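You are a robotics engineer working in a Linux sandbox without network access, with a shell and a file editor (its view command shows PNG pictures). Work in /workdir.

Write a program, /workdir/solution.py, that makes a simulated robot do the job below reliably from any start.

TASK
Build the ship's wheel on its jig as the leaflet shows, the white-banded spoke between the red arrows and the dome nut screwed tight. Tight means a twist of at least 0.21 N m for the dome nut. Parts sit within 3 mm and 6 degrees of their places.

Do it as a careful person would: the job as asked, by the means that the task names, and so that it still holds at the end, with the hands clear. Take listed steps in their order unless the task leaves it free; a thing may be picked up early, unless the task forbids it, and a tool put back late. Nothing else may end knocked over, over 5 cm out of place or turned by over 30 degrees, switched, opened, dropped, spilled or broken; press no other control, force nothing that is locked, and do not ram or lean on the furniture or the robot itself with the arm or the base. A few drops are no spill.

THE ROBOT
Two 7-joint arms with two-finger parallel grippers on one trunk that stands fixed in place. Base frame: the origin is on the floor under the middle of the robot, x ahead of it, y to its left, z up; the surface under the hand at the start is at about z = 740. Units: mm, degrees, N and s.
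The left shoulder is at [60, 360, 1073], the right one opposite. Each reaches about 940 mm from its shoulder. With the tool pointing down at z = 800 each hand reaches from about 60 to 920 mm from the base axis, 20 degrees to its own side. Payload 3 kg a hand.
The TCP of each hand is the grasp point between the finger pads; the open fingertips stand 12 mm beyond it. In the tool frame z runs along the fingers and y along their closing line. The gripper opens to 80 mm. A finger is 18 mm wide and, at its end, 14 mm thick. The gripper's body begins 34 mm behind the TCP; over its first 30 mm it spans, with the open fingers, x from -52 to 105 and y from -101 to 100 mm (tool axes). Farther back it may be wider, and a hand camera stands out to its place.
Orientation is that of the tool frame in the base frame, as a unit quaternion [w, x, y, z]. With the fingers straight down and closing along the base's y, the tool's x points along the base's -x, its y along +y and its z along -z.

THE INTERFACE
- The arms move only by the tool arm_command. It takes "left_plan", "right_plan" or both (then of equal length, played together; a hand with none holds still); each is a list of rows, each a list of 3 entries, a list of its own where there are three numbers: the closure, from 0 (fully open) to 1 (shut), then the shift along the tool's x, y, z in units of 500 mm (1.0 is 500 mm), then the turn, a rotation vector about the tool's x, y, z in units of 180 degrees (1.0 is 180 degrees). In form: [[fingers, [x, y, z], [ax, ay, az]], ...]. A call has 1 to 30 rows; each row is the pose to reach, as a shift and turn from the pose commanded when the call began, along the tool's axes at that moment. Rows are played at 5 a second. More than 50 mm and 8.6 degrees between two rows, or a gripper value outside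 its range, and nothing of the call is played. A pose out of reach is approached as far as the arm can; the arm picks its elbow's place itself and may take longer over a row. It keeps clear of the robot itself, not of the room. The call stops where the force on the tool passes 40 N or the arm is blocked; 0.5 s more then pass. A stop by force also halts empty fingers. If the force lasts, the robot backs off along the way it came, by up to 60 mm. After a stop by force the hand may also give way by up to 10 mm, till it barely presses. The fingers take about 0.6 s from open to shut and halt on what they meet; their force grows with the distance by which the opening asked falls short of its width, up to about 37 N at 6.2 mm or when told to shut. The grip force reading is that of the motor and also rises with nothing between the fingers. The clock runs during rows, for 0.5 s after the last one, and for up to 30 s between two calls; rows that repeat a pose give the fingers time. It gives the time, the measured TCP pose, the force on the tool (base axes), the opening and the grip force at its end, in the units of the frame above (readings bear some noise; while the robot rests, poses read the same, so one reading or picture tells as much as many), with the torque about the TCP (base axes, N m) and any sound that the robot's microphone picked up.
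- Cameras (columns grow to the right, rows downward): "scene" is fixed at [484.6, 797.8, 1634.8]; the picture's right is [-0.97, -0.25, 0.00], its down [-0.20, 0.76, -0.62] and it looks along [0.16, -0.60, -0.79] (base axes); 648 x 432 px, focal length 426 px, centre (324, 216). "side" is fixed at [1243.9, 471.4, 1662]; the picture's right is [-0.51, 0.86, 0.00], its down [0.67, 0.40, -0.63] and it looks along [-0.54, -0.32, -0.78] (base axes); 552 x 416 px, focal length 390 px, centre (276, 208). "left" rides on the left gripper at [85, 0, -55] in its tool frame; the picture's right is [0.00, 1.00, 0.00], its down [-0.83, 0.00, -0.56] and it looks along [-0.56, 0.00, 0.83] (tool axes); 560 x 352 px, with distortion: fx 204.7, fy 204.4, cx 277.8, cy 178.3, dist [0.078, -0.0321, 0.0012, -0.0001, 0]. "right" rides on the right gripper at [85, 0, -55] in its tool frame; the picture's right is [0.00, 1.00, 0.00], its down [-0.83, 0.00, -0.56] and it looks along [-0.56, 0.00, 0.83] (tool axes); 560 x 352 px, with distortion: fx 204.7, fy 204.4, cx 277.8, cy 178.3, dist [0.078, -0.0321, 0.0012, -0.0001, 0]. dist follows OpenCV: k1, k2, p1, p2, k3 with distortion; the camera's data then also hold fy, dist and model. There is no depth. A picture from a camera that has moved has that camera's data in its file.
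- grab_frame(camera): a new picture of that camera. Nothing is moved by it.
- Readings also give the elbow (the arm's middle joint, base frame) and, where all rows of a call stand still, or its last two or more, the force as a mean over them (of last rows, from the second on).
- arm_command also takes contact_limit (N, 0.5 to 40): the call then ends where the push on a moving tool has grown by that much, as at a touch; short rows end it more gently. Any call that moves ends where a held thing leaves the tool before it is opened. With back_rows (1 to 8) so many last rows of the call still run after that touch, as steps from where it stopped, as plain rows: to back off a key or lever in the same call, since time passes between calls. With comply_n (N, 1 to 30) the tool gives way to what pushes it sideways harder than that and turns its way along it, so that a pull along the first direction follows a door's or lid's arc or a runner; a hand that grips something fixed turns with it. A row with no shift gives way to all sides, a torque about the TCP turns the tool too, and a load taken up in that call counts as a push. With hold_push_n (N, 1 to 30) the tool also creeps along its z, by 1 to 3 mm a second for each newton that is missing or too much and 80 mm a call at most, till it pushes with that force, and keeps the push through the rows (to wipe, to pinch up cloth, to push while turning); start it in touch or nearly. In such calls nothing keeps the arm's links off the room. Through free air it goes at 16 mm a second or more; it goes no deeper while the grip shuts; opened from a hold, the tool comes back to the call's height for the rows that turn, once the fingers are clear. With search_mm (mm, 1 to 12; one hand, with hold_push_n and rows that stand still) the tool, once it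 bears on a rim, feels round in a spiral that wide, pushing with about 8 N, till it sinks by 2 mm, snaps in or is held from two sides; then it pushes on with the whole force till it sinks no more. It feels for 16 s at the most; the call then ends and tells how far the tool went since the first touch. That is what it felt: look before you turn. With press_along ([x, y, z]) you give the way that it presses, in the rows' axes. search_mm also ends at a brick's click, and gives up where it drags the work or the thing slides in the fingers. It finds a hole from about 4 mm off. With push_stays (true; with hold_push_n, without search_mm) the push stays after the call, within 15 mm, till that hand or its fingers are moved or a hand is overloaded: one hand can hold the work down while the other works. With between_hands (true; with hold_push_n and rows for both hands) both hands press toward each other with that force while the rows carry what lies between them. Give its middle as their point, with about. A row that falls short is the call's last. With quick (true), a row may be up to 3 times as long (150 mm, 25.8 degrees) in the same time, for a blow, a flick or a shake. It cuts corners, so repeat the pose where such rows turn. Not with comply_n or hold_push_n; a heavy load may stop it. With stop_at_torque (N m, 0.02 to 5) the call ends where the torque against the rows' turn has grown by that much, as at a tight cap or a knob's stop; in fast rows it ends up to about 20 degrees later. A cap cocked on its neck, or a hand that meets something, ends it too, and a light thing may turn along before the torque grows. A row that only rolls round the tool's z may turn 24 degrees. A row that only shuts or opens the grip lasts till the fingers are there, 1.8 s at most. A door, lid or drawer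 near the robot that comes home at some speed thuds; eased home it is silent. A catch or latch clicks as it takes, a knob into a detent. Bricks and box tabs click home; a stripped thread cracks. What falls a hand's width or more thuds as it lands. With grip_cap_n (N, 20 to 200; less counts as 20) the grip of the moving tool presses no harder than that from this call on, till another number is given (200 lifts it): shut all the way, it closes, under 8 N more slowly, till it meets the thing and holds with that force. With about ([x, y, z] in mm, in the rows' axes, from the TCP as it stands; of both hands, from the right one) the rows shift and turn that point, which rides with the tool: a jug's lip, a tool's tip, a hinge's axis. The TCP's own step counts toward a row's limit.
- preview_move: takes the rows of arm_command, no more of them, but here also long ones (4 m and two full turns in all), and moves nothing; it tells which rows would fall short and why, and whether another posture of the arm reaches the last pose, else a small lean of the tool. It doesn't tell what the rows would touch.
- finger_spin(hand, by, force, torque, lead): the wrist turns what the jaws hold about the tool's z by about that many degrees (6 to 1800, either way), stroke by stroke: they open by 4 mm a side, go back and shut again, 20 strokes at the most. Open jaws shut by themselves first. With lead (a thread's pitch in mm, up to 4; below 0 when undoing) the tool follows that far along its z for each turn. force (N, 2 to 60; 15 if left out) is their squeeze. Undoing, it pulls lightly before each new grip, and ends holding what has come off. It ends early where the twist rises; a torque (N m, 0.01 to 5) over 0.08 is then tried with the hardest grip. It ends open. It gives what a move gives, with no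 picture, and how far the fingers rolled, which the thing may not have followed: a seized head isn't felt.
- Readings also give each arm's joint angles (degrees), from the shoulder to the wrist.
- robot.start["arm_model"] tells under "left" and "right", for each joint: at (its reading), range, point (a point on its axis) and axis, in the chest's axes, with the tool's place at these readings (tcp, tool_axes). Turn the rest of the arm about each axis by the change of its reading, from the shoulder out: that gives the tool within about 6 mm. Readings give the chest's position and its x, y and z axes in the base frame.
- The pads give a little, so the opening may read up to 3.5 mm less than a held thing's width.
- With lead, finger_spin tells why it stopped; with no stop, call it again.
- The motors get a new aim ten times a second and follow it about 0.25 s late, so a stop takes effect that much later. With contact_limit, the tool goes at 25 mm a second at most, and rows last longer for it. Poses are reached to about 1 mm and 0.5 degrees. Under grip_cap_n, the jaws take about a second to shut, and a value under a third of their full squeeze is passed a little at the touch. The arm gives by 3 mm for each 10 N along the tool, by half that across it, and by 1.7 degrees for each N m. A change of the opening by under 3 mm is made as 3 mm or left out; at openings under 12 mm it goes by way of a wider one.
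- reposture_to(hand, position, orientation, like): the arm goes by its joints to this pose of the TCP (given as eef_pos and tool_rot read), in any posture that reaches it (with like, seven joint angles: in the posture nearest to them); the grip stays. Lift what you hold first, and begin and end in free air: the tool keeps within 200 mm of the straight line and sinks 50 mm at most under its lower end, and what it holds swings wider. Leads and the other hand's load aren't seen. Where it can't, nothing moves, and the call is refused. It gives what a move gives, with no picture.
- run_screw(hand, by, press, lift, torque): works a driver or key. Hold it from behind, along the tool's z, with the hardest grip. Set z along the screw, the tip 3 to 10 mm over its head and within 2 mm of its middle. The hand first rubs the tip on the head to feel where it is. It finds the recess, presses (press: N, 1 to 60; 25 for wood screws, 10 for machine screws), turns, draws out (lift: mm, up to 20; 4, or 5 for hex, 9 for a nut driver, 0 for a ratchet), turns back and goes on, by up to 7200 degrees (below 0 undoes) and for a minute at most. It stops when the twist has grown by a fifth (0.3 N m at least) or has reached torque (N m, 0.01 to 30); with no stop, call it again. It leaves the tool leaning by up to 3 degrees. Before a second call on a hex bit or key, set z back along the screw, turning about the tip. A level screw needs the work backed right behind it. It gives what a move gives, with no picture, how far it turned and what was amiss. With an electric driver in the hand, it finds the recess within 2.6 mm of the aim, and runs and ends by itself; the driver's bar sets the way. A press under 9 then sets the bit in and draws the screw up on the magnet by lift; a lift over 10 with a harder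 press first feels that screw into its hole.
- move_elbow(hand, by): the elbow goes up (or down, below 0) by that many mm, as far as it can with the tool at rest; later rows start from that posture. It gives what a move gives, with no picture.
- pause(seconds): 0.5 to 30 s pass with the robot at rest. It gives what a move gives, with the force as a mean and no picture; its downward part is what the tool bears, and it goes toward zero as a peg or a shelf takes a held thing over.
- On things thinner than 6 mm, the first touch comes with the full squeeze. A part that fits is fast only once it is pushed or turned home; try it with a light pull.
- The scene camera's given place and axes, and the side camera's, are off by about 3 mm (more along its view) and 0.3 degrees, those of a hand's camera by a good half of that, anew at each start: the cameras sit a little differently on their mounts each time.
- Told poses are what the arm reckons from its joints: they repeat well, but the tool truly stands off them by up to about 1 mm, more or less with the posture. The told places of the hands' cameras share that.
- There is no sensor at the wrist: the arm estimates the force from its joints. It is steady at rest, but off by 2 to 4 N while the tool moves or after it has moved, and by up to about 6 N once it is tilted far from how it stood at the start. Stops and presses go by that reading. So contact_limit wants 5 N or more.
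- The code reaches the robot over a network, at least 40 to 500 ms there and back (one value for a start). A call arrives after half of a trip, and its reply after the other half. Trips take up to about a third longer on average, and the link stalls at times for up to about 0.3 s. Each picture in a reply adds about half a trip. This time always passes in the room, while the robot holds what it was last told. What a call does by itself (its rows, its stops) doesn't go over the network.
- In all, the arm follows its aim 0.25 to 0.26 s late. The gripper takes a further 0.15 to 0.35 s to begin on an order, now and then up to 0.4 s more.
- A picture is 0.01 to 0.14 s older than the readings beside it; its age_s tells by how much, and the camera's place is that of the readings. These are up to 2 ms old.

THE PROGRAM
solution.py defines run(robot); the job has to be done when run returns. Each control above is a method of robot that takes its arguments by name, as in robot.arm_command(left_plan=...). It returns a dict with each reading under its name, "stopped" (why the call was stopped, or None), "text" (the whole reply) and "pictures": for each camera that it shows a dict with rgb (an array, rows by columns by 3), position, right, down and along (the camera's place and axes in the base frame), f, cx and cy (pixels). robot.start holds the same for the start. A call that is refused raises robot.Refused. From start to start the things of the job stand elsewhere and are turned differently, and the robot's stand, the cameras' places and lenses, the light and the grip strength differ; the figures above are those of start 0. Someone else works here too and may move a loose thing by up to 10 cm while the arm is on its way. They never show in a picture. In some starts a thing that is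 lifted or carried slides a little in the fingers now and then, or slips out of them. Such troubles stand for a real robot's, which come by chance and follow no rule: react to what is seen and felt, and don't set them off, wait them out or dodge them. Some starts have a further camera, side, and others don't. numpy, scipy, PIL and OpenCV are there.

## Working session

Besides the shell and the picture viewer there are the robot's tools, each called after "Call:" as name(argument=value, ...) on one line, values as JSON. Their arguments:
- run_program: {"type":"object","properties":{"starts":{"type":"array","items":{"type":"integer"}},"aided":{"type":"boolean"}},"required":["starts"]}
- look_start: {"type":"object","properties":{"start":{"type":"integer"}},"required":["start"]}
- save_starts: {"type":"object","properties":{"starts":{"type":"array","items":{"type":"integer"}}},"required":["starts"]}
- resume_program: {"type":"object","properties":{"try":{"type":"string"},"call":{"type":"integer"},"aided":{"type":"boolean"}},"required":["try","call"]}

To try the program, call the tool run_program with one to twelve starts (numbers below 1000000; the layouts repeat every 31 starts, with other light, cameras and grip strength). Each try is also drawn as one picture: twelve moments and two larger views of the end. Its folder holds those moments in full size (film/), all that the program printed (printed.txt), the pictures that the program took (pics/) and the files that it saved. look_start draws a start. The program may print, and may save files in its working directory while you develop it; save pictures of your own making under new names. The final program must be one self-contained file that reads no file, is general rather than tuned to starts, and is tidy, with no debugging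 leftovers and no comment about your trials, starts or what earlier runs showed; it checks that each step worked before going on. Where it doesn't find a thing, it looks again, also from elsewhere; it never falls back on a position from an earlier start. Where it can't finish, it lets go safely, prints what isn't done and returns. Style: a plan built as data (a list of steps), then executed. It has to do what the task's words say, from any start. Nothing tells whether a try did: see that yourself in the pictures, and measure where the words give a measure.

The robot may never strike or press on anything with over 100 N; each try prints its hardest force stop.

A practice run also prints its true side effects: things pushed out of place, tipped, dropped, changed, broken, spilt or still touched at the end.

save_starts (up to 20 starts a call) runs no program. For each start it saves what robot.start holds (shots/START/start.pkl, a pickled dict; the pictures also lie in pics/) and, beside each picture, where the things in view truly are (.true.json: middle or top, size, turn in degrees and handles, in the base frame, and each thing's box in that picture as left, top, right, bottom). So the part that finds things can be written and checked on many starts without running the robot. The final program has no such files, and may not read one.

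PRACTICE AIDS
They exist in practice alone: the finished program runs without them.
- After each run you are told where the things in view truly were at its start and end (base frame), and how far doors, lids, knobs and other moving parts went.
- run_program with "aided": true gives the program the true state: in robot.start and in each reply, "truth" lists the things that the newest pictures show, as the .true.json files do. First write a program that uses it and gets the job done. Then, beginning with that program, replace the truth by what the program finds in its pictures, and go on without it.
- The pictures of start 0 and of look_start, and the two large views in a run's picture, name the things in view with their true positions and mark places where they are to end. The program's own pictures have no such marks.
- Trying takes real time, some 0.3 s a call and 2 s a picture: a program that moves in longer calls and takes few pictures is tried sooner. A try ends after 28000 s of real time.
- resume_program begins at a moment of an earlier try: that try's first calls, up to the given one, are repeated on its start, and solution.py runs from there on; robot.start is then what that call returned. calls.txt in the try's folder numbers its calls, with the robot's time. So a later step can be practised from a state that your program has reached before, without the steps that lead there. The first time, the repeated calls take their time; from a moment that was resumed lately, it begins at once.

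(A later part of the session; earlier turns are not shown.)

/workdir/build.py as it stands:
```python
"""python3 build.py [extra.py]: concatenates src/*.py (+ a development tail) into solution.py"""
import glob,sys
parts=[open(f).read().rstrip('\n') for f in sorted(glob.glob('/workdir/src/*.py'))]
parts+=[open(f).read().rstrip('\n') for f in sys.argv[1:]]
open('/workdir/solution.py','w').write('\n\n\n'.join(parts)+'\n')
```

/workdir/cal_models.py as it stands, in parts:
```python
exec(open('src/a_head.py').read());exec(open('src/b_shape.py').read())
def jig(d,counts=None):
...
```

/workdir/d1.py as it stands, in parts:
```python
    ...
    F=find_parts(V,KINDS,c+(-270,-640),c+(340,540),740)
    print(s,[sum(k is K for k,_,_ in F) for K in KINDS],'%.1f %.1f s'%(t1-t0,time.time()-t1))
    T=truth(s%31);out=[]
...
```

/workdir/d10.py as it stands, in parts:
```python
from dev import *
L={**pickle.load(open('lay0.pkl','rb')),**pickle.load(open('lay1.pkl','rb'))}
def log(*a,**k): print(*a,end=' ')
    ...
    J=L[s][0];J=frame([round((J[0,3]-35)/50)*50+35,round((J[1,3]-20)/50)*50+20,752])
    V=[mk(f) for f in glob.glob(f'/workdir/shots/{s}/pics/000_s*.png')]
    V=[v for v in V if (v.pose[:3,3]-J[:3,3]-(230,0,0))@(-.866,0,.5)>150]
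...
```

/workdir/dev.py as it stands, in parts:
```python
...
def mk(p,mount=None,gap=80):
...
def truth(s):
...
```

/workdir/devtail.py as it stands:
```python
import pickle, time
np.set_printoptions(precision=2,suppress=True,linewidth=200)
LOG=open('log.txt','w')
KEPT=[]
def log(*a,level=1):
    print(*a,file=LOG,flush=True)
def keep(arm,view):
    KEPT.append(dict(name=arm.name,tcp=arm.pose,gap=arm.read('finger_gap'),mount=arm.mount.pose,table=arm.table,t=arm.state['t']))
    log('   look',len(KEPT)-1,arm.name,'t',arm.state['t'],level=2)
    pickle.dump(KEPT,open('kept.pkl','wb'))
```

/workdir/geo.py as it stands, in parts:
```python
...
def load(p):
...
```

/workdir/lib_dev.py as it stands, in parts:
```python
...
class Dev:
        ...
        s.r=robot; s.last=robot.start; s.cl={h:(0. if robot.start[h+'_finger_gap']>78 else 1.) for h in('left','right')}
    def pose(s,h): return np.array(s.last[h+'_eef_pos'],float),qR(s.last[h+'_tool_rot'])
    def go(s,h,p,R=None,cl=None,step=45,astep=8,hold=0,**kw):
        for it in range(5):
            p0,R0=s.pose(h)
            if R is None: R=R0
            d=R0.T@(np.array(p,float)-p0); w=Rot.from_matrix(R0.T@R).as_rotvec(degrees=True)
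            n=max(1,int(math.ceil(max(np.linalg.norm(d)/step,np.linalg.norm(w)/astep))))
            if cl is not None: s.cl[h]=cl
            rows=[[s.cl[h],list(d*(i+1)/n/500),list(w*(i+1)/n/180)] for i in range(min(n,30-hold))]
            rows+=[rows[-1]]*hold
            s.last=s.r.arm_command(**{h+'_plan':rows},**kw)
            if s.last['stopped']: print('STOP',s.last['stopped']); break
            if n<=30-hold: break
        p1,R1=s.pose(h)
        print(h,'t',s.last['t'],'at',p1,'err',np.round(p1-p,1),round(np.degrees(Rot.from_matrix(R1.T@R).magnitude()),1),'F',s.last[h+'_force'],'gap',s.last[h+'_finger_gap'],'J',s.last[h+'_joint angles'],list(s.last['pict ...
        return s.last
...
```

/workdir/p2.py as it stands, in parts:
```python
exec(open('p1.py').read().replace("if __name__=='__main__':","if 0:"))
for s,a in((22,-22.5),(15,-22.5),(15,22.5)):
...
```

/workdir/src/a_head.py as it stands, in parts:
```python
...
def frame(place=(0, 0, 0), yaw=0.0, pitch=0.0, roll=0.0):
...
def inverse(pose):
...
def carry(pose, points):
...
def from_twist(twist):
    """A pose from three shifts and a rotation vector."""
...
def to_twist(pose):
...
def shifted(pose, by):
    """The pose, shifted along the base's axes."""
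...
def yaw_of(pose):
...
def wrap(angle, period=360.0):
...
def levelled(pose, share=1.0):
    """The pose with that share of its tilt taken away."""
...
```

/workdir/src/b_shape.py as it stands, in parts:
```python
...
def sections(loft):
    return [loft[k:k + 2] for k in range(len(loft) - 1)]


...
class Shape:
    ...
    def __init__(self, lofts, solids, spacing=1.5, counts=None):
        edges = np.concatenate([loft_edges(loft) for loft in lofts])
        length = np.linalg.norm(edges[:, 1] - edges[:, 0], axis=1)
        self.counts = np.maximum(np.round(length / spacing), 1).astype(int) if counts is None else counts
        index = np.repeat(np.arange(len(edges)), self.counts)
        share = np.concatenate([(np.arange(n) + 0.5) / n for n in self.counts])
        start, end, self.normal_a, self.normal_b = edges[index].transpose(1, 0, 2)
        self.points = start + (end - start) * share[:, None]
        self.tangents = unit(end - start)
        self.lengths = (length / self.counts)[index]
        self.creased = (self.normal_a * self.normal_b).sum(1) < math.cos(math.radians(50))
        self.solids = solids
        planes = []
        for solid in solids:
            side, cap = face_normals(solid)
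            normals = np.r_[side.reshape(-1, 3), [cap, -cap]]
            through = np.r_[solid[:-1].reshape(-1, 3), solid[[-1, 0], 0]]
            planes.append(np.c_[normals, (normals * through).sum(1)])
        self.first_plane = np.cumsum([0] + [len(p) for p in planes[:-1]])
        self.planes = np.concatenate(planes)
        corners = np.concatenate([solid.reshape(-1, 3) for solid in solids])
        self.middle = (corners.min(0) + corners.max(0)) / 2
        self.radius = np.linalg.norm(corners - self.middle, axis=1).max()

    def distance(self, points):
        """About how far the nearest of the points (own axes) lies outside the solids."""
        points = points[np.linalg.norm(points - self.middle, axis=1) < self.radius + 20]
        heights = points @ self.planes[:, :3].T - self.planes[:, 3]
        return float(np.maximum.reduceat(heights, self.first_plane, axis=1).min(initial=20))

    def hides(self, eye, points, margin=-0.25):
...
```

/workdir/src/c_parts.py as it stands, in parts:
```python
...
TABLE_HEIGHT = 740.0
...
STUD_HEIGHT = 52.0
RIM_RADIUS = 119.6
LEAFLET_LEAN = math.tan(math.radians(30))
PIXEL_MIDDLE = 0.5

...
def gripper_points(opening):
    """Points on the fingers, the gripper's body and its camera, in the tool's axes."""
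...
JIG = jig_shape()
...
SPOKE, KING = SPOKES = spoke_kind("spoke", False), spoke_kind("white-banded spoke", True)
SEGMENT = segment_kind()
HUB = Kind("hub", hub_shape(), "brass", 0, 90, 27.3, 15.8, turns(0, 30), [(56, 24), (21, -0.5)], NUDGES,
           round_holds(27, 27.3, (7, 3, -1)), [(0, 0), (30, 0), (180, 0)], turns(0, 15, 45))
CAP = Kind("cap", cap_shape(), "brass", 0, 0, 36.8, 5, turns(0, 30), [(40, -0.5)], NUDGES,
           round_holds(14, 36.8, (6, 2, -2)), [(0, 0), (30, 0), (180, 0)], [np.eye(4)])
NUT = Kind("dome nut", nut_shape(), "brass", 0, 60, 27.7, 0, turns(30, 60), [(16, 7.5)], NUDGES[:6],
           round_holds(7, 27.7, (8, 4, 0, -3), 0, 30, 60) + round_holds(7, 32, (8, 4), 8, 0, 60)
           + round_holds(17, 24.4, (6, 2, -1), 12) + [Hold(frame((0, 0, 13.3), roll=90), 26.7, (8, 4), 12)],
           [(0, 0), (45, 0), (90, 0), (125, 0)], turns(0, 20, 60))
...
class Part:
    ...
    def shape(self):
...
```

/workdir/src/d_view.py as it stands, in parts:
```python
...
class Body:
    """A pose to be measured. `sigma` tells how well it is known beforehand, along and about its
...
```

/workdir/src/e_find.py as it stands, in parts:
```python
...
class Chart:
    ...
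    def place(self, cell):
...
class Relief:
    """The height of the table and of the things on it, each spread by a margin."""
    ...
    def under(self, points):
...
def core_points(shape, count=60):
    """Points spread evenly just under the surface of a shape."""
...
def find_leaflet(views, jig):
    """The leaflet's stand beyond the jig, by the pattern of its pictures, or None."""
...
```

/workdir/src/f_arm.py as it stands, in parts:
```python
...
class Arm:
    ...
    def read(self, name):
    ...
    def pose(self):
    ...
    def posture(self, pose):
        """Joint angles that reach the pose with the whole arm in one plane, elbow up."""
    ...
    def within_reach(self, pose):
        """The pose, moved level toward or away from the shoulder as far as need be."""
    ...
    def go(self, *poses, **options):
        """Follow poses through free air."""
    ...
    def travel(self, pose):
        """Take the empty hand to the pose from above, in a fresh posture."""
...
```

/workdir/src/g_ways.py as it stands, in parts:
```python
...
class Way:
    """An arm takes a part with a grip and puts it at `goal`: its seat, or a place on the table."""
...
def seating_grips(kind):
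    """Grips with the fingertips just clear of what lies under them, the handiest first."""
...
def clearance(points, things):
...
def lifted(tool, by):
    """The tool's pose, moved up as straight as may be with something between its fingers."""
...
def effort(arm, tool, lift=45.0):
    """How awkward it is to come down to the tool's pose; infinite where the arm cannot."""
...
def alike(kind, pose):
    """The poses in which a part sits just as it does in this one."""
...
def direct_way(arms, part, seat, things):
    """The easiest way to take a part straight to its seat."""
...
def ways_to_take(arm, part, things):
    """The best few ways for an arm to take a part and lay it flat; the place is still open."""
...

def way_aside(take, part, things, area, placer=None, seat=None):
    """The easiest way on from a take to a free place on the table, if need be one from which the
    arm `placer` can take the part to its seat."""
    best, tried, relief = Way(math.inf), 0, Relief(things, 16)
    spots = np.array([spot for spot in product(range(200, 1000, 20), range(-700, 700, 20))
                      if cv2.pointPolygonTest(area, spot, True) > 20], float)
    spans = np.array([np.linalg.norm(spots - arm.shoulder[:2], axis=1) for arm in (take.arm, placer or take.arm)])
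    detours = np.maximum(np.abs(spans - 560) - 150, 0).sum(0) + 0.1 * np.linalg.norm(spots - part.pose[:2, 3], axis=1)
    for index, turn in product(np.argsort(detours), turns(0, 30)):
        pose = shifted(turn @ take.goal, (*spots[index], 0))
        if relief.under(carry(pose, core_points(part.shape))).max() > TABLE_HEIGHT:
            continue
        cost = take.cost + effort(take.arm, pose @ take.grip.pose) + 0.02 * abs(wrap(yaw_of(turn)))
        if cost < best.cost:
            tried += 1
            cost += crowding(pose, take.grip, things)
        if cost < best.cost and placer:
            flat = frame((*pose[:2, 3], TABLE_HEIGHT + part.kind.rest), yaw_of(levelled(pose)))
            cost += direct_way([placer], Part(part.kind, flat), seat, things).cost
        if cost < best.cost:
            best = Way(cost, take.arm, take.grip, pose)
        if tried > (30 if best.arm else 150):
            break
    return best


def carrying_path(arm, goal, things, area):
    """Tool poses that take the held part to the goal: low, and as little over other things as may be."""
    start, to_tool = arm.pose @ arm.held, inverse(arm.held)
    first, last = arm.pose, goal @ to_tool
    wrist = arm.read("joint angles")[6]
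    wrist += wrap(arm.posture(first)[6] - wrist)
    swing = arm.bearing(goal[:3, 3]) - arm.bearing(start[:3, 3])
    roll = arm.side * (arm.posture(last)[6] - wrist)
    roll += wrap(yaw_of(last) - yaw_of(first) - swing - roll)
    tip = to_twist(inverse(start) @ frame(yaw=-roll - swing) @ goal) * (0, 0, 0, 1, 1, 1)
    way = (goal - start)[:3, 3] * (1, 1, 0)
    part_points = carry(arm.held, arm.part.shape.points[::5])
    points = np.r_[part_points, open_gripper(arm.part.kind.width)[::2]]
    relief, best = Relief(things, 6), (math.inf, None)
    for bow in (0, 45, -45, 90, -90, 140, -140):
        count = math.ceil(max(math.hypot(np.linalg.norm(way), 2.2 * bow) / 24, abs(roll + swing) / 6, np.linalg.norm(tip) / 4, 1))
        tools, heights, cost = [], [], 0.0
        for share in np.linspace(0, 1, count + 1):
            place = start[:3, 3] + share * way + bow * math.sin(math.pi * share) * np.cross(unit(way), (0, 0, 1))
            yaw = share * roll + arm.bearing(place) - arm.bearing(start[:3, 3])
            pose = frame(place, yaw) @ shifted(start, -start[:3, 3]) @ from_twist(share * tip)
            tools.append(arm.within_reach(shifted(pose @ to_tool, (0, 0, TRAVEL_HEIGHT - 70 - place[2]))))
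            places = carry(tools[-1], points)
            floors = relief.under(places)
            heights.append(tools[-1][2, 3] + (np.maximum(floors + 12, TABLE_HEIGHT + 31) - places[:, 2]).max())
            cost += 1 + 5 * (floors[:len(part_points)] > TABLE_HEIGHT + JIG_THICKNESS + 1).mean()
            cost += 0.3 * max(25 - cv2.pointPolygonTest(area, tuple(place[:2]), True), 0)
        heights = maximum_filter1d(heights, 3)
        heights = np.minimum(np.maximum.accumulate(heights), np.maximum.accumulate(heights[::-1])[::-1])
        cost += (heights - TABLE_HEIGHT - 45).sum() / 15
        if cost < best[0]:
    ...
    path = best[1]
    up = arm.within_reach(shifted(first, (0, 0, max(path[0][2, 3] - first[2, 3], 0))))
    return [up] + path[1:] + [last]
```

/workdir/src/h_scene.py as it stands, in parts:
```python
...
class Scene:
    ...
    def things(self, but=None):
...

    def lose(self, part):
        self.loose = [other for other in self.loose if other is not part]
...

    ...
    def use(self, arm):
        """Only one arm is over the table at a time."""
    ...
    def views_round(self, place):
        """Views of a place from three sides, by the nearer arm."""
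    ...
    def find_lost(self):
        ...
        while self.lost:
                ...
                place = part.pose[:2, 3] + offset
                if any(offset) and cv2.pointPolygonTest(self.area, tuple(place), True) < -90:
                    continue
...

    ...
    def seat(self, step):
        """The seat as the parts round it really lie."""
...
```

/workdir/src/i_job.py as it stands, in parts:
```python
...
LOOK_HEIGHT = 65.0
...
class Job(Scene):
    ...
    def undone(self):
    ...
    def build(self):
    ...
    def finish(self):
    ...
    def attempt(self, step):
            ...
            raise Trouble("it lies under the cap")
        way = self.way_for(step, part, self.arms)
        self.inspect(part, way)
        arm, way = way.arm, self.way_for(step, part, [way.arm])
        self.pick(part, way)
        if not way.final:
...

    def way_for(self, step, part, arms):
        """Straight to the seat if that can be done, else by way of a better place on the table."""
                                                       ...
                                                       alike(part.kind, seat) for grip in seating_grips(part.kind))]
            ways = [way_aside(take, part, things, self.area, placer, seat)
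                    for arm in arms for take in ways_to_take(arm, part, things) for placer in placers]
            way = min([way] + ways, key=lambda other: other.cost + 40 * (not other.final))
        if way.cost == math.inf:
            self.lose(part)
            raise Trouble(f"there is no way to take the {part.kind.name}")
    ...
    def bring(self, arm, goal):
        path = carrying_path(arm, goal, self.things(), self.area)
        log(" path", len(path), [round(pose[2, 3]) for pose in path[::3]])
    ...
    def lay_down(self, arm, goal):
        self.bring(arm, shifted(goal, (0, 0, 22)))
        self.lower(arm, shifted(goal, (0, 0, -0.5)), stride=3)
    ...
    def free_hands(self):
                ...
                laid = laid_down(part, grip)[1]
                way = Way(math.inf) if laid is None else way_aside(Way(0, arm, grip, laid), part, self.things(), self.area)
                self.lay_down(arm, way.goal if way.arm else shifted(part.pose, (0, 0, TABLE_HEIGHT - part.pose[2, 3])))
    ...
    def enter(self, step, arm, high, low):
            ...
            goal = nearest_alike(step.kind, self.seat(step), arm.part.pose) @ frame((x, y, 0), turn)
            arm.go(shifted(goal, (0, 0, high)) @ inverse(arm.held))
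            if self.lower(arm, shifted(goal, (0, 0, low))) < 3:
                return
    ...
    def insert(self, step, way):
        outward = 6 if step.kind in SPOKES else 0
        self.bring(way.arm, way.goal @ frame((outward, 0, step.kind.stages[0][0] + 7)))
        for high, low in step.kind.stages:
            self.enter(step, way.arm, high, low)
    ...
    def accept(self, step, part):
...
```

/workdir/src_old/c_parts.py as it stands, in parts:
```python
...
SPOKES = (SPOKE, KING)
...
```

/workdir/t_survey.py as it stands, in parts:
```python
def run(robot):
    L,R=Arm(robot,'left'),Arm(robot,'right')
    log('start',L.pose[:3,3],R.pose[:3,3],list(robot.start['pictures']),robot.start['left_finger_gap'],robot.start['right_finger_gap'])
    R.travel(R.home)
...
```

```bash
cd /workdir && cat > p3.py <<'E'
exec(open('dev.py').read())
L={**pickle.load(open('lay0.pkl','rb')),**pickle.load(open('lay1.pkl','rb'))}
def layout(s):
    J,F=L[s];J=frame([round((J[0,3]-35)/50)*50+35,round((J[1,3]-20)/50)*50+20,752])
    P=[]
    for t in truth(s):
        if any(np.linalg.norm(np.array(t['centre'][:2])-q.c)<5 for q in P): continue
        k=KING if 'king' in t['name'] else SPOKE if 'spoke' in t['name'] else SEGMENT if 'segment' in t['name'] else HUB
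        p=frame([*t['centre'][:2],740+k.rest],t['yaw'])
        if k in SPOKES:p=p@frame((15.0,0,0))
        P.append(Part(k,p));P[-1].c=np.array(t['centre'][:2])
    for name,p,sc in F:
        k={'segment':SEGMENT,'cap':CAP,'nut':NUT}.get(name)
        if k and all(np.linalg.norm(p[:2,3]-q.c)>45 for q in P) and sum(q.kind is k for q in P)<(8 if k is SEGMENT else 1) and p[0,3]<J[0,3]+330 and p[1,3]<J[1,3]+150:
            P.append(Part(k,p));P[-1].c=p[:2,3]
    V=[mk(f) for f in glob.glob(f'/workdir/shots/{s}/pics/000_s*.png')]
    V=[v for v in V if (v.pose[:3,3]-J[:3,3]-(230,0,0))@(-.866,0,.5)>150]
    return J,P,(find_leaflet(V,Body(J,shape=JIG)) if V else None)
class Fake:
    class Refused(Exception): pass
    def __init__(s,k):
        s.start=pickle.load(open(f'shots/{k}/start.pkl','rb'));s.st=dict(s.start);s.worst=(99,'');s.rows=0;s.j7=[0,0]
    def put(s,arm,pose,check=True):
        n=arm.name;s.st=dict(s.st)
        s.st[n+'_eef_pos']=pose[:3,3].tolist();s.st[n+'_tool_rot']=np.roll(Rotation.from_matrix(pose[:3,:3]).as_quat(),1).tolist()
        j=arm.posture(pose)
        if check:
            j[6]=s.st[n+'_joint angles'][6]+wrap(j[6]-s.st[n+'_joint angles'][6]);s.j7=[min(s.j7[0],j[6]),max(s.j7[1],j[6])]
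            if j[3]<37 or j[3]>170: print('   REACH',s.job.cur,j.round())
        s.st[n+'_joint angles']=j.tolist();s.st['stopped']=None
        J=s.job
        if J.jig and check:
            pts=carry(pose,gripper_points(s.st[n+'_finger_gap']))
            th=[t for t in J.things() if t is not J.target]
            c=clearance(pts,th)
            if arm.part and s.carrying: c=min(c,clearance(carry(pose@arm.held,arm.part.shape.points[::3]),th))
            if c<s.worst[0]: s.worst=(round(c,1),str(J.cur),s.carrying)
    def arm_command(s,left_plan=None,right_plan=None,**o):
        arm=s.job.arms[left_plan is None];plan=left_plan or right_plan;base=arm.told;prev=np.zeros(6)
        for c,t,r in plan:
            tw=np.r_[np.multiply(t,500),np.multiply(r,180)];d=to_twist(inverse(from_twist(prev))@from_twist(tw));prev=tw
            assert np.linalg.norm(d[:3])<50 and np.linalg.norm(d[3:])<8.6
            s.st[arm.name+'_finger_gap']=max(80*(1-c),s.job.width if c==1 else 0)
            s.put(arm,base@from_twist(tw));s.rows+=1
        return s.st
    def reposture_to(s,hand,position,orientation,like):
        p=frame(position);p[:3,:3]=Rotation.from_quat(np.roll(orientation,-1)).as_matrix();s.put(s.job.arms[hand=='right'],p,False);return s.st
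Arm.look=lambda s:None
class FJ(Job):
    cur=None;target=None;width=0
    def attempt(s,step): s.cur=step;super().attempt(step)
    def inspect(s,part,way): s.use(way.arm);way.arm.travel(way.arm.within_reach(lifted(part.pose@way.grip.pose,LOOK_HEIGHT)))
    def pick(s,part,way):
        s.target=part;s.width=way.grip.width
        if not way.final or way.cost>45: s.notes.append(f"{str(s.cur)[9:]}:{'' if way.final else 'RELAY'}{way.cost:.0f}")
        super().pick(part,way)
    def bring(s,arm,goal):
        t=time.time();path=carrying_path(arm,goal,s.things(),s.area);s.tp=max(s.tp,time.time()-t)
        arm.go(path[0]);s.robot.carrying=True;arm.go(*path[1:]);s.robot.carrying=False
    def measure_held(s,arm,near): arm.part.pose=arm.pose@arm.held
    def confirm(s,step,part,arm): s.accept(step,part)
    def screw(s,arm,nut): s.tight=True
    def recheck(s,v): pass
    def survey_again(s): raise SystemExit
    def find_lost(s):
        for p in s.lost:
            s.views_round(p.pose[:2,3]);p.pose=frame((*p.pose[:2,3],740+p.kind.rest),yaw_of(levelled(p.pose)));s.loose.append(p)
        s.lost=[]
def setup(k):
    R=Fake(k);j=FJ(R);R.job=j;R.carrying=False;j.notes=[];j.tp=0
    J,j.loose,j.leaflet=layout(k);j.jig=Body(J,shape=JIG)
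    for a in j.arms:a.leaflet=j.leaflet
    j.area=cv2.convexHull(np.float32([t.pose[:2,3] for t in j.things()]))
    return R,j
if __name__=='__main__':
  for k in (range(int(sys.argv[1]),31,2) if len(sys.argv)==2 else map(int,sys.argv[2:])):
    R,j=setup(k);t=time.time()
    try: j.build();j.finish()
    except SystemExit: pass
    print(k,j.jig.pose[:2,3],'leaflet' if j.leaflet else 'NOLEAF','undone',len(j.undone()),'worst',R.worst,'J7',np.round(R.j7),'rows',R.rows,'%.0fs path %.1f'%(time.time()-t,j.tp),j.notes,flush=True)
E
(python3 p3.py 0 > o0.txt 2>&1 &  python3 p3.py 1 > o1.txt 2>&1; wait); cat o0.txt o1.txt | cut -c1-260
```

```text
0 [685. 120.] leaflet undone 0 worst (0.3, 'seat the segment at 22.5 degrees', True) J7 [-164.  101.] rows 1424 4s path 0.0 []
2 [635.  70.] leaflet undone 0 worst (0.3, 'seat the segment at 22.5 degrees', True) J7 [-157.  107.] rows 1417 4s path 0.0 []
4 [685.  70.] leaflet undone 0 worst (0.3, 'seat the segment at 22.5 degrees', True) J7 [-206.  105.] rows 1493 7s path 0.0 ['spoke at 315 degrees:RELAY45']
6 [585. 120.] leaflet undone 0 worst (0.3, 'seat the spoke at 270 degrees', True) J7 [-197.  103.] rows 1491 16s path 0.0 ['segment at 22.5 degrees:RELAY27']
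8 [585.  70.] leaflet undone 0 worst (0.3, 'seat the spoke at 315 degrees', True) J7 [-144.   97.] rows 1465 10s path 0.0 ['the dome nut:RELAY17']
10 [585. 120.] leaflet undone 0 worst (-0.7, 'seat the white-banded spoke at 0 degrees', True) J7 [-149.  103.] rows 1515 20s path 0.0 ['spoke at 315 degrees:RELAY48', 'segment at 22.5 degrees:RELAY53']
12 [635. 120.] leaflet undone 0 worst (0.3, 'seat the spoke at 315 degrees', True) J7 [-169.  102.] rows 1439 4s path 0.0 []
14 [685.  70.] leaflet undone 0 worst (0.3, 'seat the segment at 67.5 degrees', True) J7 [-177.  119.] rows 1410 4s path 0.0 ['segment at 22.5 degrees:60']
16 [685. 120.] leaflet undone 0 worst (0.3, 'seat the segment at 22.5 degrees', True) J7 [-155.  101.] rows 1407 4s path 0.0 []
18 [685. 120.] leaflet undone 0 worst (0.3, 'seat the segment at 22.5 degrees', True) J7 [-180.  101.] rows 1546 12s path 0.0 ['spoke at 45 degrees:RELAY38', 'segment at 22.5 degrees:RELAY54']
20 [635.  70.] leaflet undone 0 worst (0.3, 'seat the segment at 22.5 degrees', True) J7 [-202.  107.] rows 1517 15s path 0.0 ['segment at 337.5 degrees:RELAY55']
22 [735.  70.] leaflet undone 0 worst (0.3, 'seat the spoke at 315 degrees', True) J7 [-205.  132.] rows 1546 11s path 0.0 ['spoke at 315 degrees:RELAY74', 'spoke at 315 degrees:47', 'segment at 22.5 degrees:RELAY42', 'segment at 337.5 degrees:65']
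24 [685.  70.] leaflet undone 0 worst (0.4, 'seat the spoke at 315 degrees', True) J7 [-159.  105.] rows 1414 4s path 0.0 []
26 [685. 120.] leaflet undone 0 worst (0.4, 'seat the segment at 22.5 degrees', True) J7 [-175.  108.] rows 1490 6s path 0.1 ['spoke at 45 degrees:RELAY32']
28 [485. 120.] leaflet undone 2 worst (0.3, 'seat the spoke at 270 degrees', True) J7 [-189.  106.] rows 1395 4s path 0.0 []
30 [585. 120.] leaflet undone 0 worst (0.4, 'seat the segment at 67.5 degrees', True) J7 [-149.  103.] rows 1431 4s path 0.0 []
1 [535.  70.] leaflet undone 0 worst (0.3, 'seat the segment at 67.5 degrees', True) J7 [-150.   79.] rows 1442 4s path 0.0 []
3 [585. 120.] leaflet undone 0 worst (0.3, 'seat the segment at 67.5 degrees', True) J7 [-149.  103.] rows 1427 4s path 0.0 []
5 [485. 120.] leaflet undone 0 worst (0.4, 'seat the spoke at 315 degrees', True) J7 [-144.  106.] rows 1419 4s path 0.0 []
7 [585. 120.] leaflet undone 0 worst (0.3, 'seat the spoke at 270 degrees', True) J7 [-198.  100.] rows 1439 4s path 0.0 []
9 [585. 120.] leaflet undone 0 worst (0.3, 'seat the spoke at 270 degrees', True) J7 [-150.  103.] rows 1437 4s path 0.0 []
11 [685. 120.] leaflet undone 0 worst (0.4, 'seat the segment at 22.5 degrees', True) J7 [-172.  101.] rows 1518 12s path 0.0 ['spoke at 45 degrees:RELAY52', 'segment at 22.5 degrees:RELAY16']
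13 [485. 120.] leaflet undone 5 worst (0.3, 'seat the spoke at 315 degrees', True) J7 [-121.  106.] rows 1206 3s path 0.0 []
15 [735.  20.] leaflet undone 0 worst (0.3, 'seat the segment at 22.5 degrees', False) J7 [-186.  128.] rows 1497 7s path 0.3 ['spoke at 315 degrees:RELAY82', 'spoke at 315 degrees:47', 'segment at 22.5 degrees:55', 'segment at 337.5 degrees:62']
17 [635. 120.] leaflet undone 0 worst (0.3, 'seat the spoke at 315 degrees', True) J7 [-176.  102.] rows 1416 4s path 0.0 []
19 [485.  20.] leaflet undone 0 worst (0.3, 'seat the spoke at 225 degrees', False) J7 [-150.   94.] rows 1449 4s path 0.0 []
21 [635.  70.] leaflet undone 0 worst (0.4, 'seat the segment at 22.5 degrees', True) J7 [-178.  107.] rows 1393 4s path 0.0 []
23 [635. 120.] leaflet undone 0 worst (0.3, 'seat the spoke at 315 degrees', True) J7 [-152.  102.] rows 1408 4s path 0.0 []
25 [535.  70.] leaflet undone 0 worst (0.3, 'seat the segment at 67.5 degrees', True) J7 [-197.  104.] rows 1441 4s path 0.0 []
27 [685. 120.] leaflet undone 0 worst (0.4, 'seat the spoke at 270 degrees', True) J7 [-192.  101.] rows 1439 10s path 0.0 ['the dome nut:RELAY10']
29 [535.  70.] leaflet undone 0 worst (0.3, 'seat the segment at 67.5 degrees', True) J7 [-148.  101.] rows 1418 4s path 0.0 []
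```

```bash
cd /workdir && python3 - <<'E'
exec(open('p3.py').read().replace("if __name__=='__main__':","if 0:"))
old=Fake.put
def put(s,arm,pose,check=True):
    w=s.worst;old(s,arm,pose,check)
    if s.worst!=w and s.worst[0]<2:
        J=s.job;pts=carry(pose,gripper_points(s.st[arm.name+'_finger_gap']))
        for t in J.things():
            if t is J.target: continue
            a=clearance(pts,[t]);b=clearance(carry(pose@arm.held,arm.part.shape.points[::3]),[t]) if arm.part else 9
            if min(a,b)<2: print('   ',J.cur,getattr(getattr(t,'kind',None),'name','jig' if t is J.jig else 'leaflet'),'%.1f %.1f'%(a,b),to_twist(inverse(J.jig.pose)@pose)[:3])
Fake.put=put
for k in (0,10):
    R,j=setup(k);j.build()
def log(*a,level=1):
    if a[0]==' way' and a[3]!='final': print(*a)
Fake.put=old
for k in (6,8,27,20,10):
    print(k);R,j=setup(k);print([(p.kind.name[:3],p.pose[:2,3].round()) for p in j.loose if p.kind is NUT],to_twist(inverse(j.jig.pose)@j.leaflet.pose));j.build()
E
```

```text
    seat the spoke at 45 degrees white-banded spoke 1.9 1.5 [ 73.56 106.63  41.88]
    seat the spoke at 45 degrees white-banded spoke 1.7 1.1 [88.6 88.6 41.7]
    seat the spoke at 315 degrees white-banded spoke 1.5 0.7 [127.88 -25.91  48.4 ]
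    seat the spoke at 315 degrees white-banded spoke 2.0 0.5 [117.97 -47.69  48.4 ]
    seat the segment at 22.5 degrees white-banded spoke 1.4 0.5 [ 74.9  -50.68  48.4 ]
    seat the segment at 22.5 degrees white-banded spoke 0.9 0.3 [ 84.73 -28.2   48.4 ]
    seat the white-banded spoke at 0 degrees leaflet 20.0 -0.7 [125.3   0.   37. ]
6
[('dom', array([386.,  20.]))] [258.11  84.61 -12.     0.     0.     5.8 ]
 way right 27 ('relay', array([ 540., -120.]), 0, array([  -0.,   -0.,    9., -127., -127.,   -0.]), 25.7) [ 603.46 -281.95] lean 0 [ 125.   21. -108.] [128.  20. -90.]
 way right 27 ('relay', array([ 540., -120.]), 0, array([  -0.,   -0.,    9., -127., -127.,   -0.]), 25.7) [ 603.46 -281.95] lean 0 [ 125.   21. -108.] [128.  20. -90.]
8
[('dom', array([432., -36.]))] [262.79  38.64 -12.     0.     0.    -7.78]
 way left 17 ('relay', array([420., -20.]), 0, array([ -0.,   0.,  15., 180.,   0.,   0.]), 32) [431.81 -35.78] lean 0 [ 126.   21. -130.] [ 130.   18. -130.]
 way left 17 ('relay', array([420., -20.]), 0, array([ -0.,   0.,  15., 180.,   0.,   0.]), 32) [431.81 -35.78] lean 0 [ 126.   21. -130.] [ 130.   18. -130.]
27
[('dom', array([522., -23.]))] [240.89  70.9  -12.     0.     0.    15.25]
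 way right 10 ('relay', array([520., -80.]), 0, array([ -0.,  -0.,  19., -47., 174.,   0.]), 27.7) [521.84 -23.29] lean 0 [120.  24.  -6.] [127.  21. -10.]
 way right 10 ('relay', array([520., -80.]), 0, array([ -0.,  -0.,  19., -47., 174.,   0.]), 27.7) [521.84 -23.29] lean 0 [120.  24.  -6.] [127.  21. -10.]
20
[('dom', array([ 502., -104.]))] [264.61   5.32 -12.     0.     0.    -6.43]
 way right 55 ('relay', array([ 580., -120.]), 0, array([   1.,   13.,    9., -117., -130.,    9.]), 27.3) [822. -55.] lean 8 [ 45.  52. -74.] [117.  33.  52.]
 way right 55 ('relay', array([ 580., -120.]), 0, array([   1.,   13.,    9., -117., -130.,    9.]), 27.3) [822. -55.] lean 8 [ 45.  52. -74.] [117.  33.  52.]
10
[('dom', array([392.,  84.]))] [173.9   81.82 -12.     0.     0.     0.46]
 way left 48 ('relay', array([660., 400.]), 0, array([  62.,    0.,    6., -174.,   -0.,   47.]), 19.6) [718.79 371.98] lean 30 [  89.   49. -111.] [ 103.   44. -115.]
 way left 48 ('relay', array([660., 400.]), 0, array([  62.,    0.,    6., -174.,   -0.,   47.]), 19.6) [718.79 371.98] lean 30 [  89.   49. -111.] [ 103.   44. -115.]
 way right 53 ('relay', array([660., -60.]), 0, array([   2.,   -0.,   13., -123., -123.,    9.]), 27.3) [ 837.4  -158.58] lean 8 [ 56.  47. -83.] [98. 34. -7.]
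 way right 53 ('relay', array([660., -60.]), 0, array([   2.,   -0.,   13., -123., -123.,    9.]), 27.3) [ 837.4  -158.58] lean 8 [ 56.  47. -83.] [98. 34. -7.]
```

```bash
cd /workdir && python3 - <<'E'
p='src/b_shape.py';s=open(p).read()
s=s.replace('''        corners = np.concatenate([solid.reshape(-1, 3) for solid in solids])
''','''        self.lows, self.highs = (np.array([end(solid, axis=(0, 1)) for solid in solids]) for end in (np.min, np.max))
        corners = np.concatenate([solid.reshape(-1, 3) for solid in solids])
''')
s=s.replace('''        heights = points @ self.planes[:, :3].T - self.planes[:, 3]
        return float(np.maximum.reduceat(heights, self.first_plane, axis=1).min(initial=20))
''','''        from_planes = np.maximum.reduceat(points @ self.planes[:, :3].T - self.planes[:, 3], self.first_plane, axis=1)
        from_boxes = np.maximum(self.lows - points[:, None], points[:, None] - self.highs).max(2)
        return float(np.maximum(from_planes, from_boxes).min(initial=20))
''')
s=s.replace('''    return [loft[k:k + 2] for k in range(len(loft) - 1)]''','''    return [loft[k:k + 2] for k in range(len(loft) - 1)]''')
open(p,'w').write(s)

p='src/c_parts.py';s=open(p).read()
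s=s.replace("RIM_RADIUS = 119.6\n","RIM_RADIUS = 119.6\nWHEEL_RADIUS = 195.0\n")
open(p,'w').write(s)

p='src/g_ways.py';s=open(p).read()
s=s.replace('''def way_aside(take, part, things, area, placer=None, seat=None):
    """The easiest way on from a take to a free place on the table, if need be one from which the
    arm `placer` can take the part to its seat."""
    best, tried, relief = Way(math.inf), 0, Relief(things, 16)
    spots = np.array([spot for spot in product(range(200, 1000, 20), range(-700, 700, 20))
                      if cv2.pointPolygonTest(area, spot, True) > 20], float)
''','''def way_aside(take, part, scene, placer=None, seat=None):
    """The easiest way on from a take to a free place on the table, if need be one from which the
    arm `placer` can take the part to its seat."""
    things = scene.things(part)
    best, tried, relief = Way(math.inf), 0, Relief(things, 16)
    spots = np.array([spot for spot in product(range(200, 1000, 20), range(-700, 700, 20))
                      if scene.depth_in_area(spot) > 15], float)
''')
s=s.replace('''        if relief.under(carry(pose, core_points(part.shape))).max() > TABLE_HEIGHT:
            continue
''','''        points = carry(pose, core_points(part.shape))
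        if relief.under(points).max() > TABLE_HEIGHT or scene.from_middle(points).min() < WHEEL_RADIUS + 15:
            continue
''')
s=s.replace('''def carrying_path(arm, goal, things, area):
    """Tool poses that take the held part to the goal: low, and as little over other things as may be."""''','''def carrying_path(arm, goal, scene):
    """Tool poses that take the held part over the goal: low, and as little over other things as may be."""''')
s=s.replace("relief, best = Relief(things, 6), (math.inf, None)","relief, best = Relief(scene.things(), 6), (math.inf, None)")
s=s.replace("0.3 * max(25 - cv2.pointPolygonTest(area, tuple(place[:2]), True), 0)","0.3 * max(25 - scene.depth_in_area(place), 0)")
s=s.replace("    return [up] + path[1:] + [last]\n","    return [up] + path[1:]\n")
open(p,'w').write(s)

p='src/h_scene.py';s=open(p).read()
s=s.replace('''    def lose(self, part):''','''    def depth_in_area(self, place):
        return cv2.pointPolygonTest(self.area, (float(place[0]), float(place[1])), True)

    def from_middle(self, points):
        return np.linalg.norm(points[..., :2] - self.jig.pose[:2, 3], axis=-1)

    def lose(self, part):''')
s=s.replace("cv2.pointPolygonTest(self.area, tuple(place), True) < -90","self.depth_in_area(place) < -90")
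open(p,'w').write(s)

p='src/i_job.py';s=open(p).read()
s=s.replace("way_aside(take, part, things, self.area, placer, seat)","way_aside(take, part, self, placer, seat)")
s=s.replace("way_aside(Way(0, arm, grip, laid), part, self.things(), self.area)","way_aside(Way(0, arm, grip, laid), part, self)")
s=s.replace("carrying_path(arm, goal, self.things(), self.area)","carrying_path(arm, goal, self)")
s=s.replace('''        outward = 6 if step.kind in SPOKES else 0
        self.bring(way.arm, way.goal @ frame((outward, 0, step.kind.stages[0][0] + 7)))
''','''        self.bring(way.arm, way.goal)
''')
s=s.replace("self.bring(arm, shifted(goal, (0, 0, 22)))","self.bring(arm, goal)")
s=s.replace('''            arm.go(shifted(goal, (0, 0, high)) @ inverse(arm.held))
''','''            arm.go(*(shifted(goal, (0, 0, up)) @ inverse(arm.held) for up in ((arm.part.pose - goal)[2, 3], high)))
''')
s=s.replace('''        way = self.way_for(step, part, self.arms)
        self.inspect(part, way)
        arm, way = way.arm, self.way_for(step, part, [way.arm])
''','''        part, seat = (self.in_the_way(step, part), None) if self.in_the_way(step, part) else (part, self.seat(step))
        way = self.way_for(part, seat, self.arms)
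        self.inspect(part, way)
        arm, way = way.arm, self.way_for(part, seat, [way.arm])
''')
i=s.index("    def way_for(");j=s.index("        if way.cost == math.inf:\n            self.lose(part)")
s=s[:i]+'''    def in_the_way(self, step, part):
        """Another loose part that lies where this one has to go, if there is one."""
        room = Relief([Part(step.kind, self.seat(step))], 4)
        return next((other for other in self.loose if other is not part
                     and room.under(carry(other.pose, other.shape.points)).max() > TABLE_HEIGHT), None)

    def way_for(self, part, seat, arms):
        """Straight to the seat if that can be done, else by way of a better place on the table.
        With no seat, just to a free place."""
        things, way, placers = self.things(part), Way(math.inf), [None]
        if seat is not None:
            way = direct_way(arms, part, seat, things)
            placers = [arm for arm in self.arms if way.cost > 70 and any(
                effort(arm, goal @ grip.pose) < math.inf for goal in alike(part.kind, seat) for grip in seating_grips(part.kind))]
        ways = [way_aside(take, part, self, placer, seat)
                for placer in placers for arm in arms for take in ways_to_take(arm, part, things)]
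        way = min([way] + ways, key=lambda other: other.cost + 40 * (not other.final))
'''+s[j:]
open(p,'w').write(s)
p='p3.py';s=open(p).read()
s=s.replace("carrying_path(arm,goal,s.things(),s.area)","carrying_path(arm,goal,s)")
s=s.replace("if not way.final or way.cost>45: s.notes.append(f\"{str(s.cur)[9:]}:","if not way.final or way.cost>45: s.notes.append(f\"{str(s.cur)[9:-8]}/{part.kind.name[:3]}:")
open(p,'w').write(s)
E
(python3 p3.py 0 > o0.txt 2>&1 &  python3 p3.py 1 > o1.txt 2>&1; wait); cat o0.txt o1.txt | sed 's/seat the //; s/ degrees//; s/leaflet //' | cut -c1-230
```

```text
0 [685. 120.] undone 0 worst (2.5, 'segment at 202.5', False) J7 [-164.  101.] rows 1417 5s path 0.0 []
2 [635.  70.] undone 0 worst (2.5, 'spoke at 270', False) J7 [-157.  107.] rows 1415 5s path 0.0 []
4 [685.  70.] undone 0 worst (2.5, 'segment at 292.5', False) J7 [-187.  105.] rows 1538 11s path 0.0 ['spoke at 270/seg:RELAY1', 'spoke at 315/spo:RELAY34']
6 [585. 120.] undone 0 worst (2.5, 'segment at 337.5', False) J7 [-196.  103.] rows 1509 11s path 0.0 ['segment at 67.5/seg:RELAY13']
8 [585.  70.] undone 0 worst (2.5, 'segment at 292.5', False) J7 [-144.   97.] rows 1485 13s path 0.0 ['the /dom:RELAY14']
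10 [585. 120.] undone 0 worst (2.5, 'spoke at 225', False) J7 [-149.  103.] rows 1530 12s path 0.0 ['spoke at 315/spo:RELAY37', 'segment at 157.5/seg:RELAY33']
12 [635. 120.] undone 0 worst (2.5, 'segment at 337.5', False) J7 [-169.  102.] rows 1437 5s path 0.0 []
14 [685.  70.] undone 0 worst (2.5, 'segment at 292.5', False) J7 [-201.  122.] rows 1475 8s path 0.0 ['spoke at 225/dom:RELAY4', 'segment at 22.5/seg:47']
16 [685. 120.] undone 0 worst (2.5, 'segment at 202.5', False) J7 [-155.  101.] rows 1456 9s path 0.0 ['spoke at 225/dom:RELAY4']
18 [685. 120.] undone 0 worst (2.5, 'white-banded spoke at 0', False) J7 [-179.  101.] rows 1600 19s path 0.0 ['spoke at 270/seg:RELAY2', 'spoke at 135/spo:RELAY31', 'segment at 337.5/seg:RELAY51']
20 [635.  70.] undone 0 worst (2.3, 'segment at 337.5', False) J7 [-202.  107.] rows 1519 9s path 0.0 ['segment at 337.5/seg:RELAY48']
22 [735.  70.] undone 0 worst (1.7, 'segment at 337.5', False) J7 [-205.  132.] rows 1608 15s path 0.0 ['spoke at 225/dom:RELAY8', 'spoke at 315/spo:RELAY61', 'segment at 22.5/seg:RELAY28', 'segment at 337.5/seg:56']
24 [685.  70.] undone 0 worst (2.5, 'segment at 337.5', False) J7 [-159.  105.] rows 1463 8s path 0.0 ['spoke at 270/seg:RELAY1']
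26 [685. 120.] undone 0 worst (2.5, 'segment at 202.5', False) J7 [-175.  108.] rows 1539 11s path 0.1 ['spoke at 135/spo:RELAY25', 'spoke at 225/dom:RELAY4']
28 [485. 120.] undone 2 worst (2.5, 'segment at 292.5', False) J7 [-189.  106.] rows 1398 5s path 0.0 []
30 [585. 120.] undone 0 worst (0.6, 'spoke at 225', False) J7 [-149.  103.] rows 1427 5s path 0.0 []
1 [535.  70.] undone 0 worst (2.5, 'segment at 337.5', False) J7 [-141.   79.] rows 1446 4s path 0.0 []
3 [585. 120.] undone 0 worst (2.5, 'segment at 157.5', False) J7 [-149.  103.] rows 1428 5s path 0.0 []
5 [485. 120.] undone 0 worst (2.5, 'segment at 247.5', False) J7 [-115.  106.] rows 1413 5s path 0.0 []
7 [585. 120.] undone 0 worst (2.5, 'segment at 292.5', False) J7 [-190.  100.] rows 1578 11s path 0.0 ['spoke at 270/seg:RELAY2', 'spoke at 225/dom:RELAY4']
9 [585. 120.] undone 0 worst (2.5, 'segment at 157.5', False) J7 [-150.  103.] rows 1439 4s path 0.0 []
11 [685. 120.] undone 0 worst (2.5, 'spoke at 180', False) J7 [-172.  101.] rows 1515 12s path 0.0 ['spoke at 135/spo:RELAY48', 'segment at 22.5/seg:RELAY9']
13 [485. 120.] undone 5 worst (2.5, 'spoke at 180', False) J7 [-102.  106.] rows 1256 6s path 0.0 ['spoke at 270/seg:RELAY1']
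15 [735.  20.] undone 0 worst (1.8, 'white-banded spoke at 0', False) J7 [-186.  131.] rows 1513 8s path 0.2 ['spoke at 315/spo:RELAY73', 'segment at 337.5/seg:51']
17 [635. 120.] undone 0 worst (2.5, 'segment at 247.5', False) J7 [-177.  102.] rows 1459 7s path 0.0 ['spoke at 90/spo:RELAY1']
19 [485.  20.] undone 0 worst (0.3, 'spoke at 225', False) J7 [-150.   94.] rows 1437 5s path 0.0 []
21 [635.  70.] undone 0 worst (2.5, 'segment at 157.5', False) J7 [-178.  107.] rows 1479 8s path 0.0 ['spoke at 180/seg:RELAY3']
23 [635. 120.] undone 0 worst (2.5, 'spoke at 135', False) J7 [-152.  102.] rows 1407 5s path 0.0 []
25 [535.  70.] undone 0 worst (2.5, 'spoke at 225', False) J7 [-197.  104.] rows 1435 5s path 0.0 []
27 [685. 120.] undone 0 worst (2.5, 'segment at 157.5', False) J7 [-192.  101.] rows 1515 17s path 0.0 ['spoke at 180/seg:RELAY1', 'the /dom:RELAY9']
29 [535.  70.] undone 0 worst (2.5, 'segment at 337.5', False) J7 [-148.  101.] rows 1416 5s path 0.0 []
```

```bash
cd /workdir && python3 build.py devtail.py
```

```text
(no output)
```

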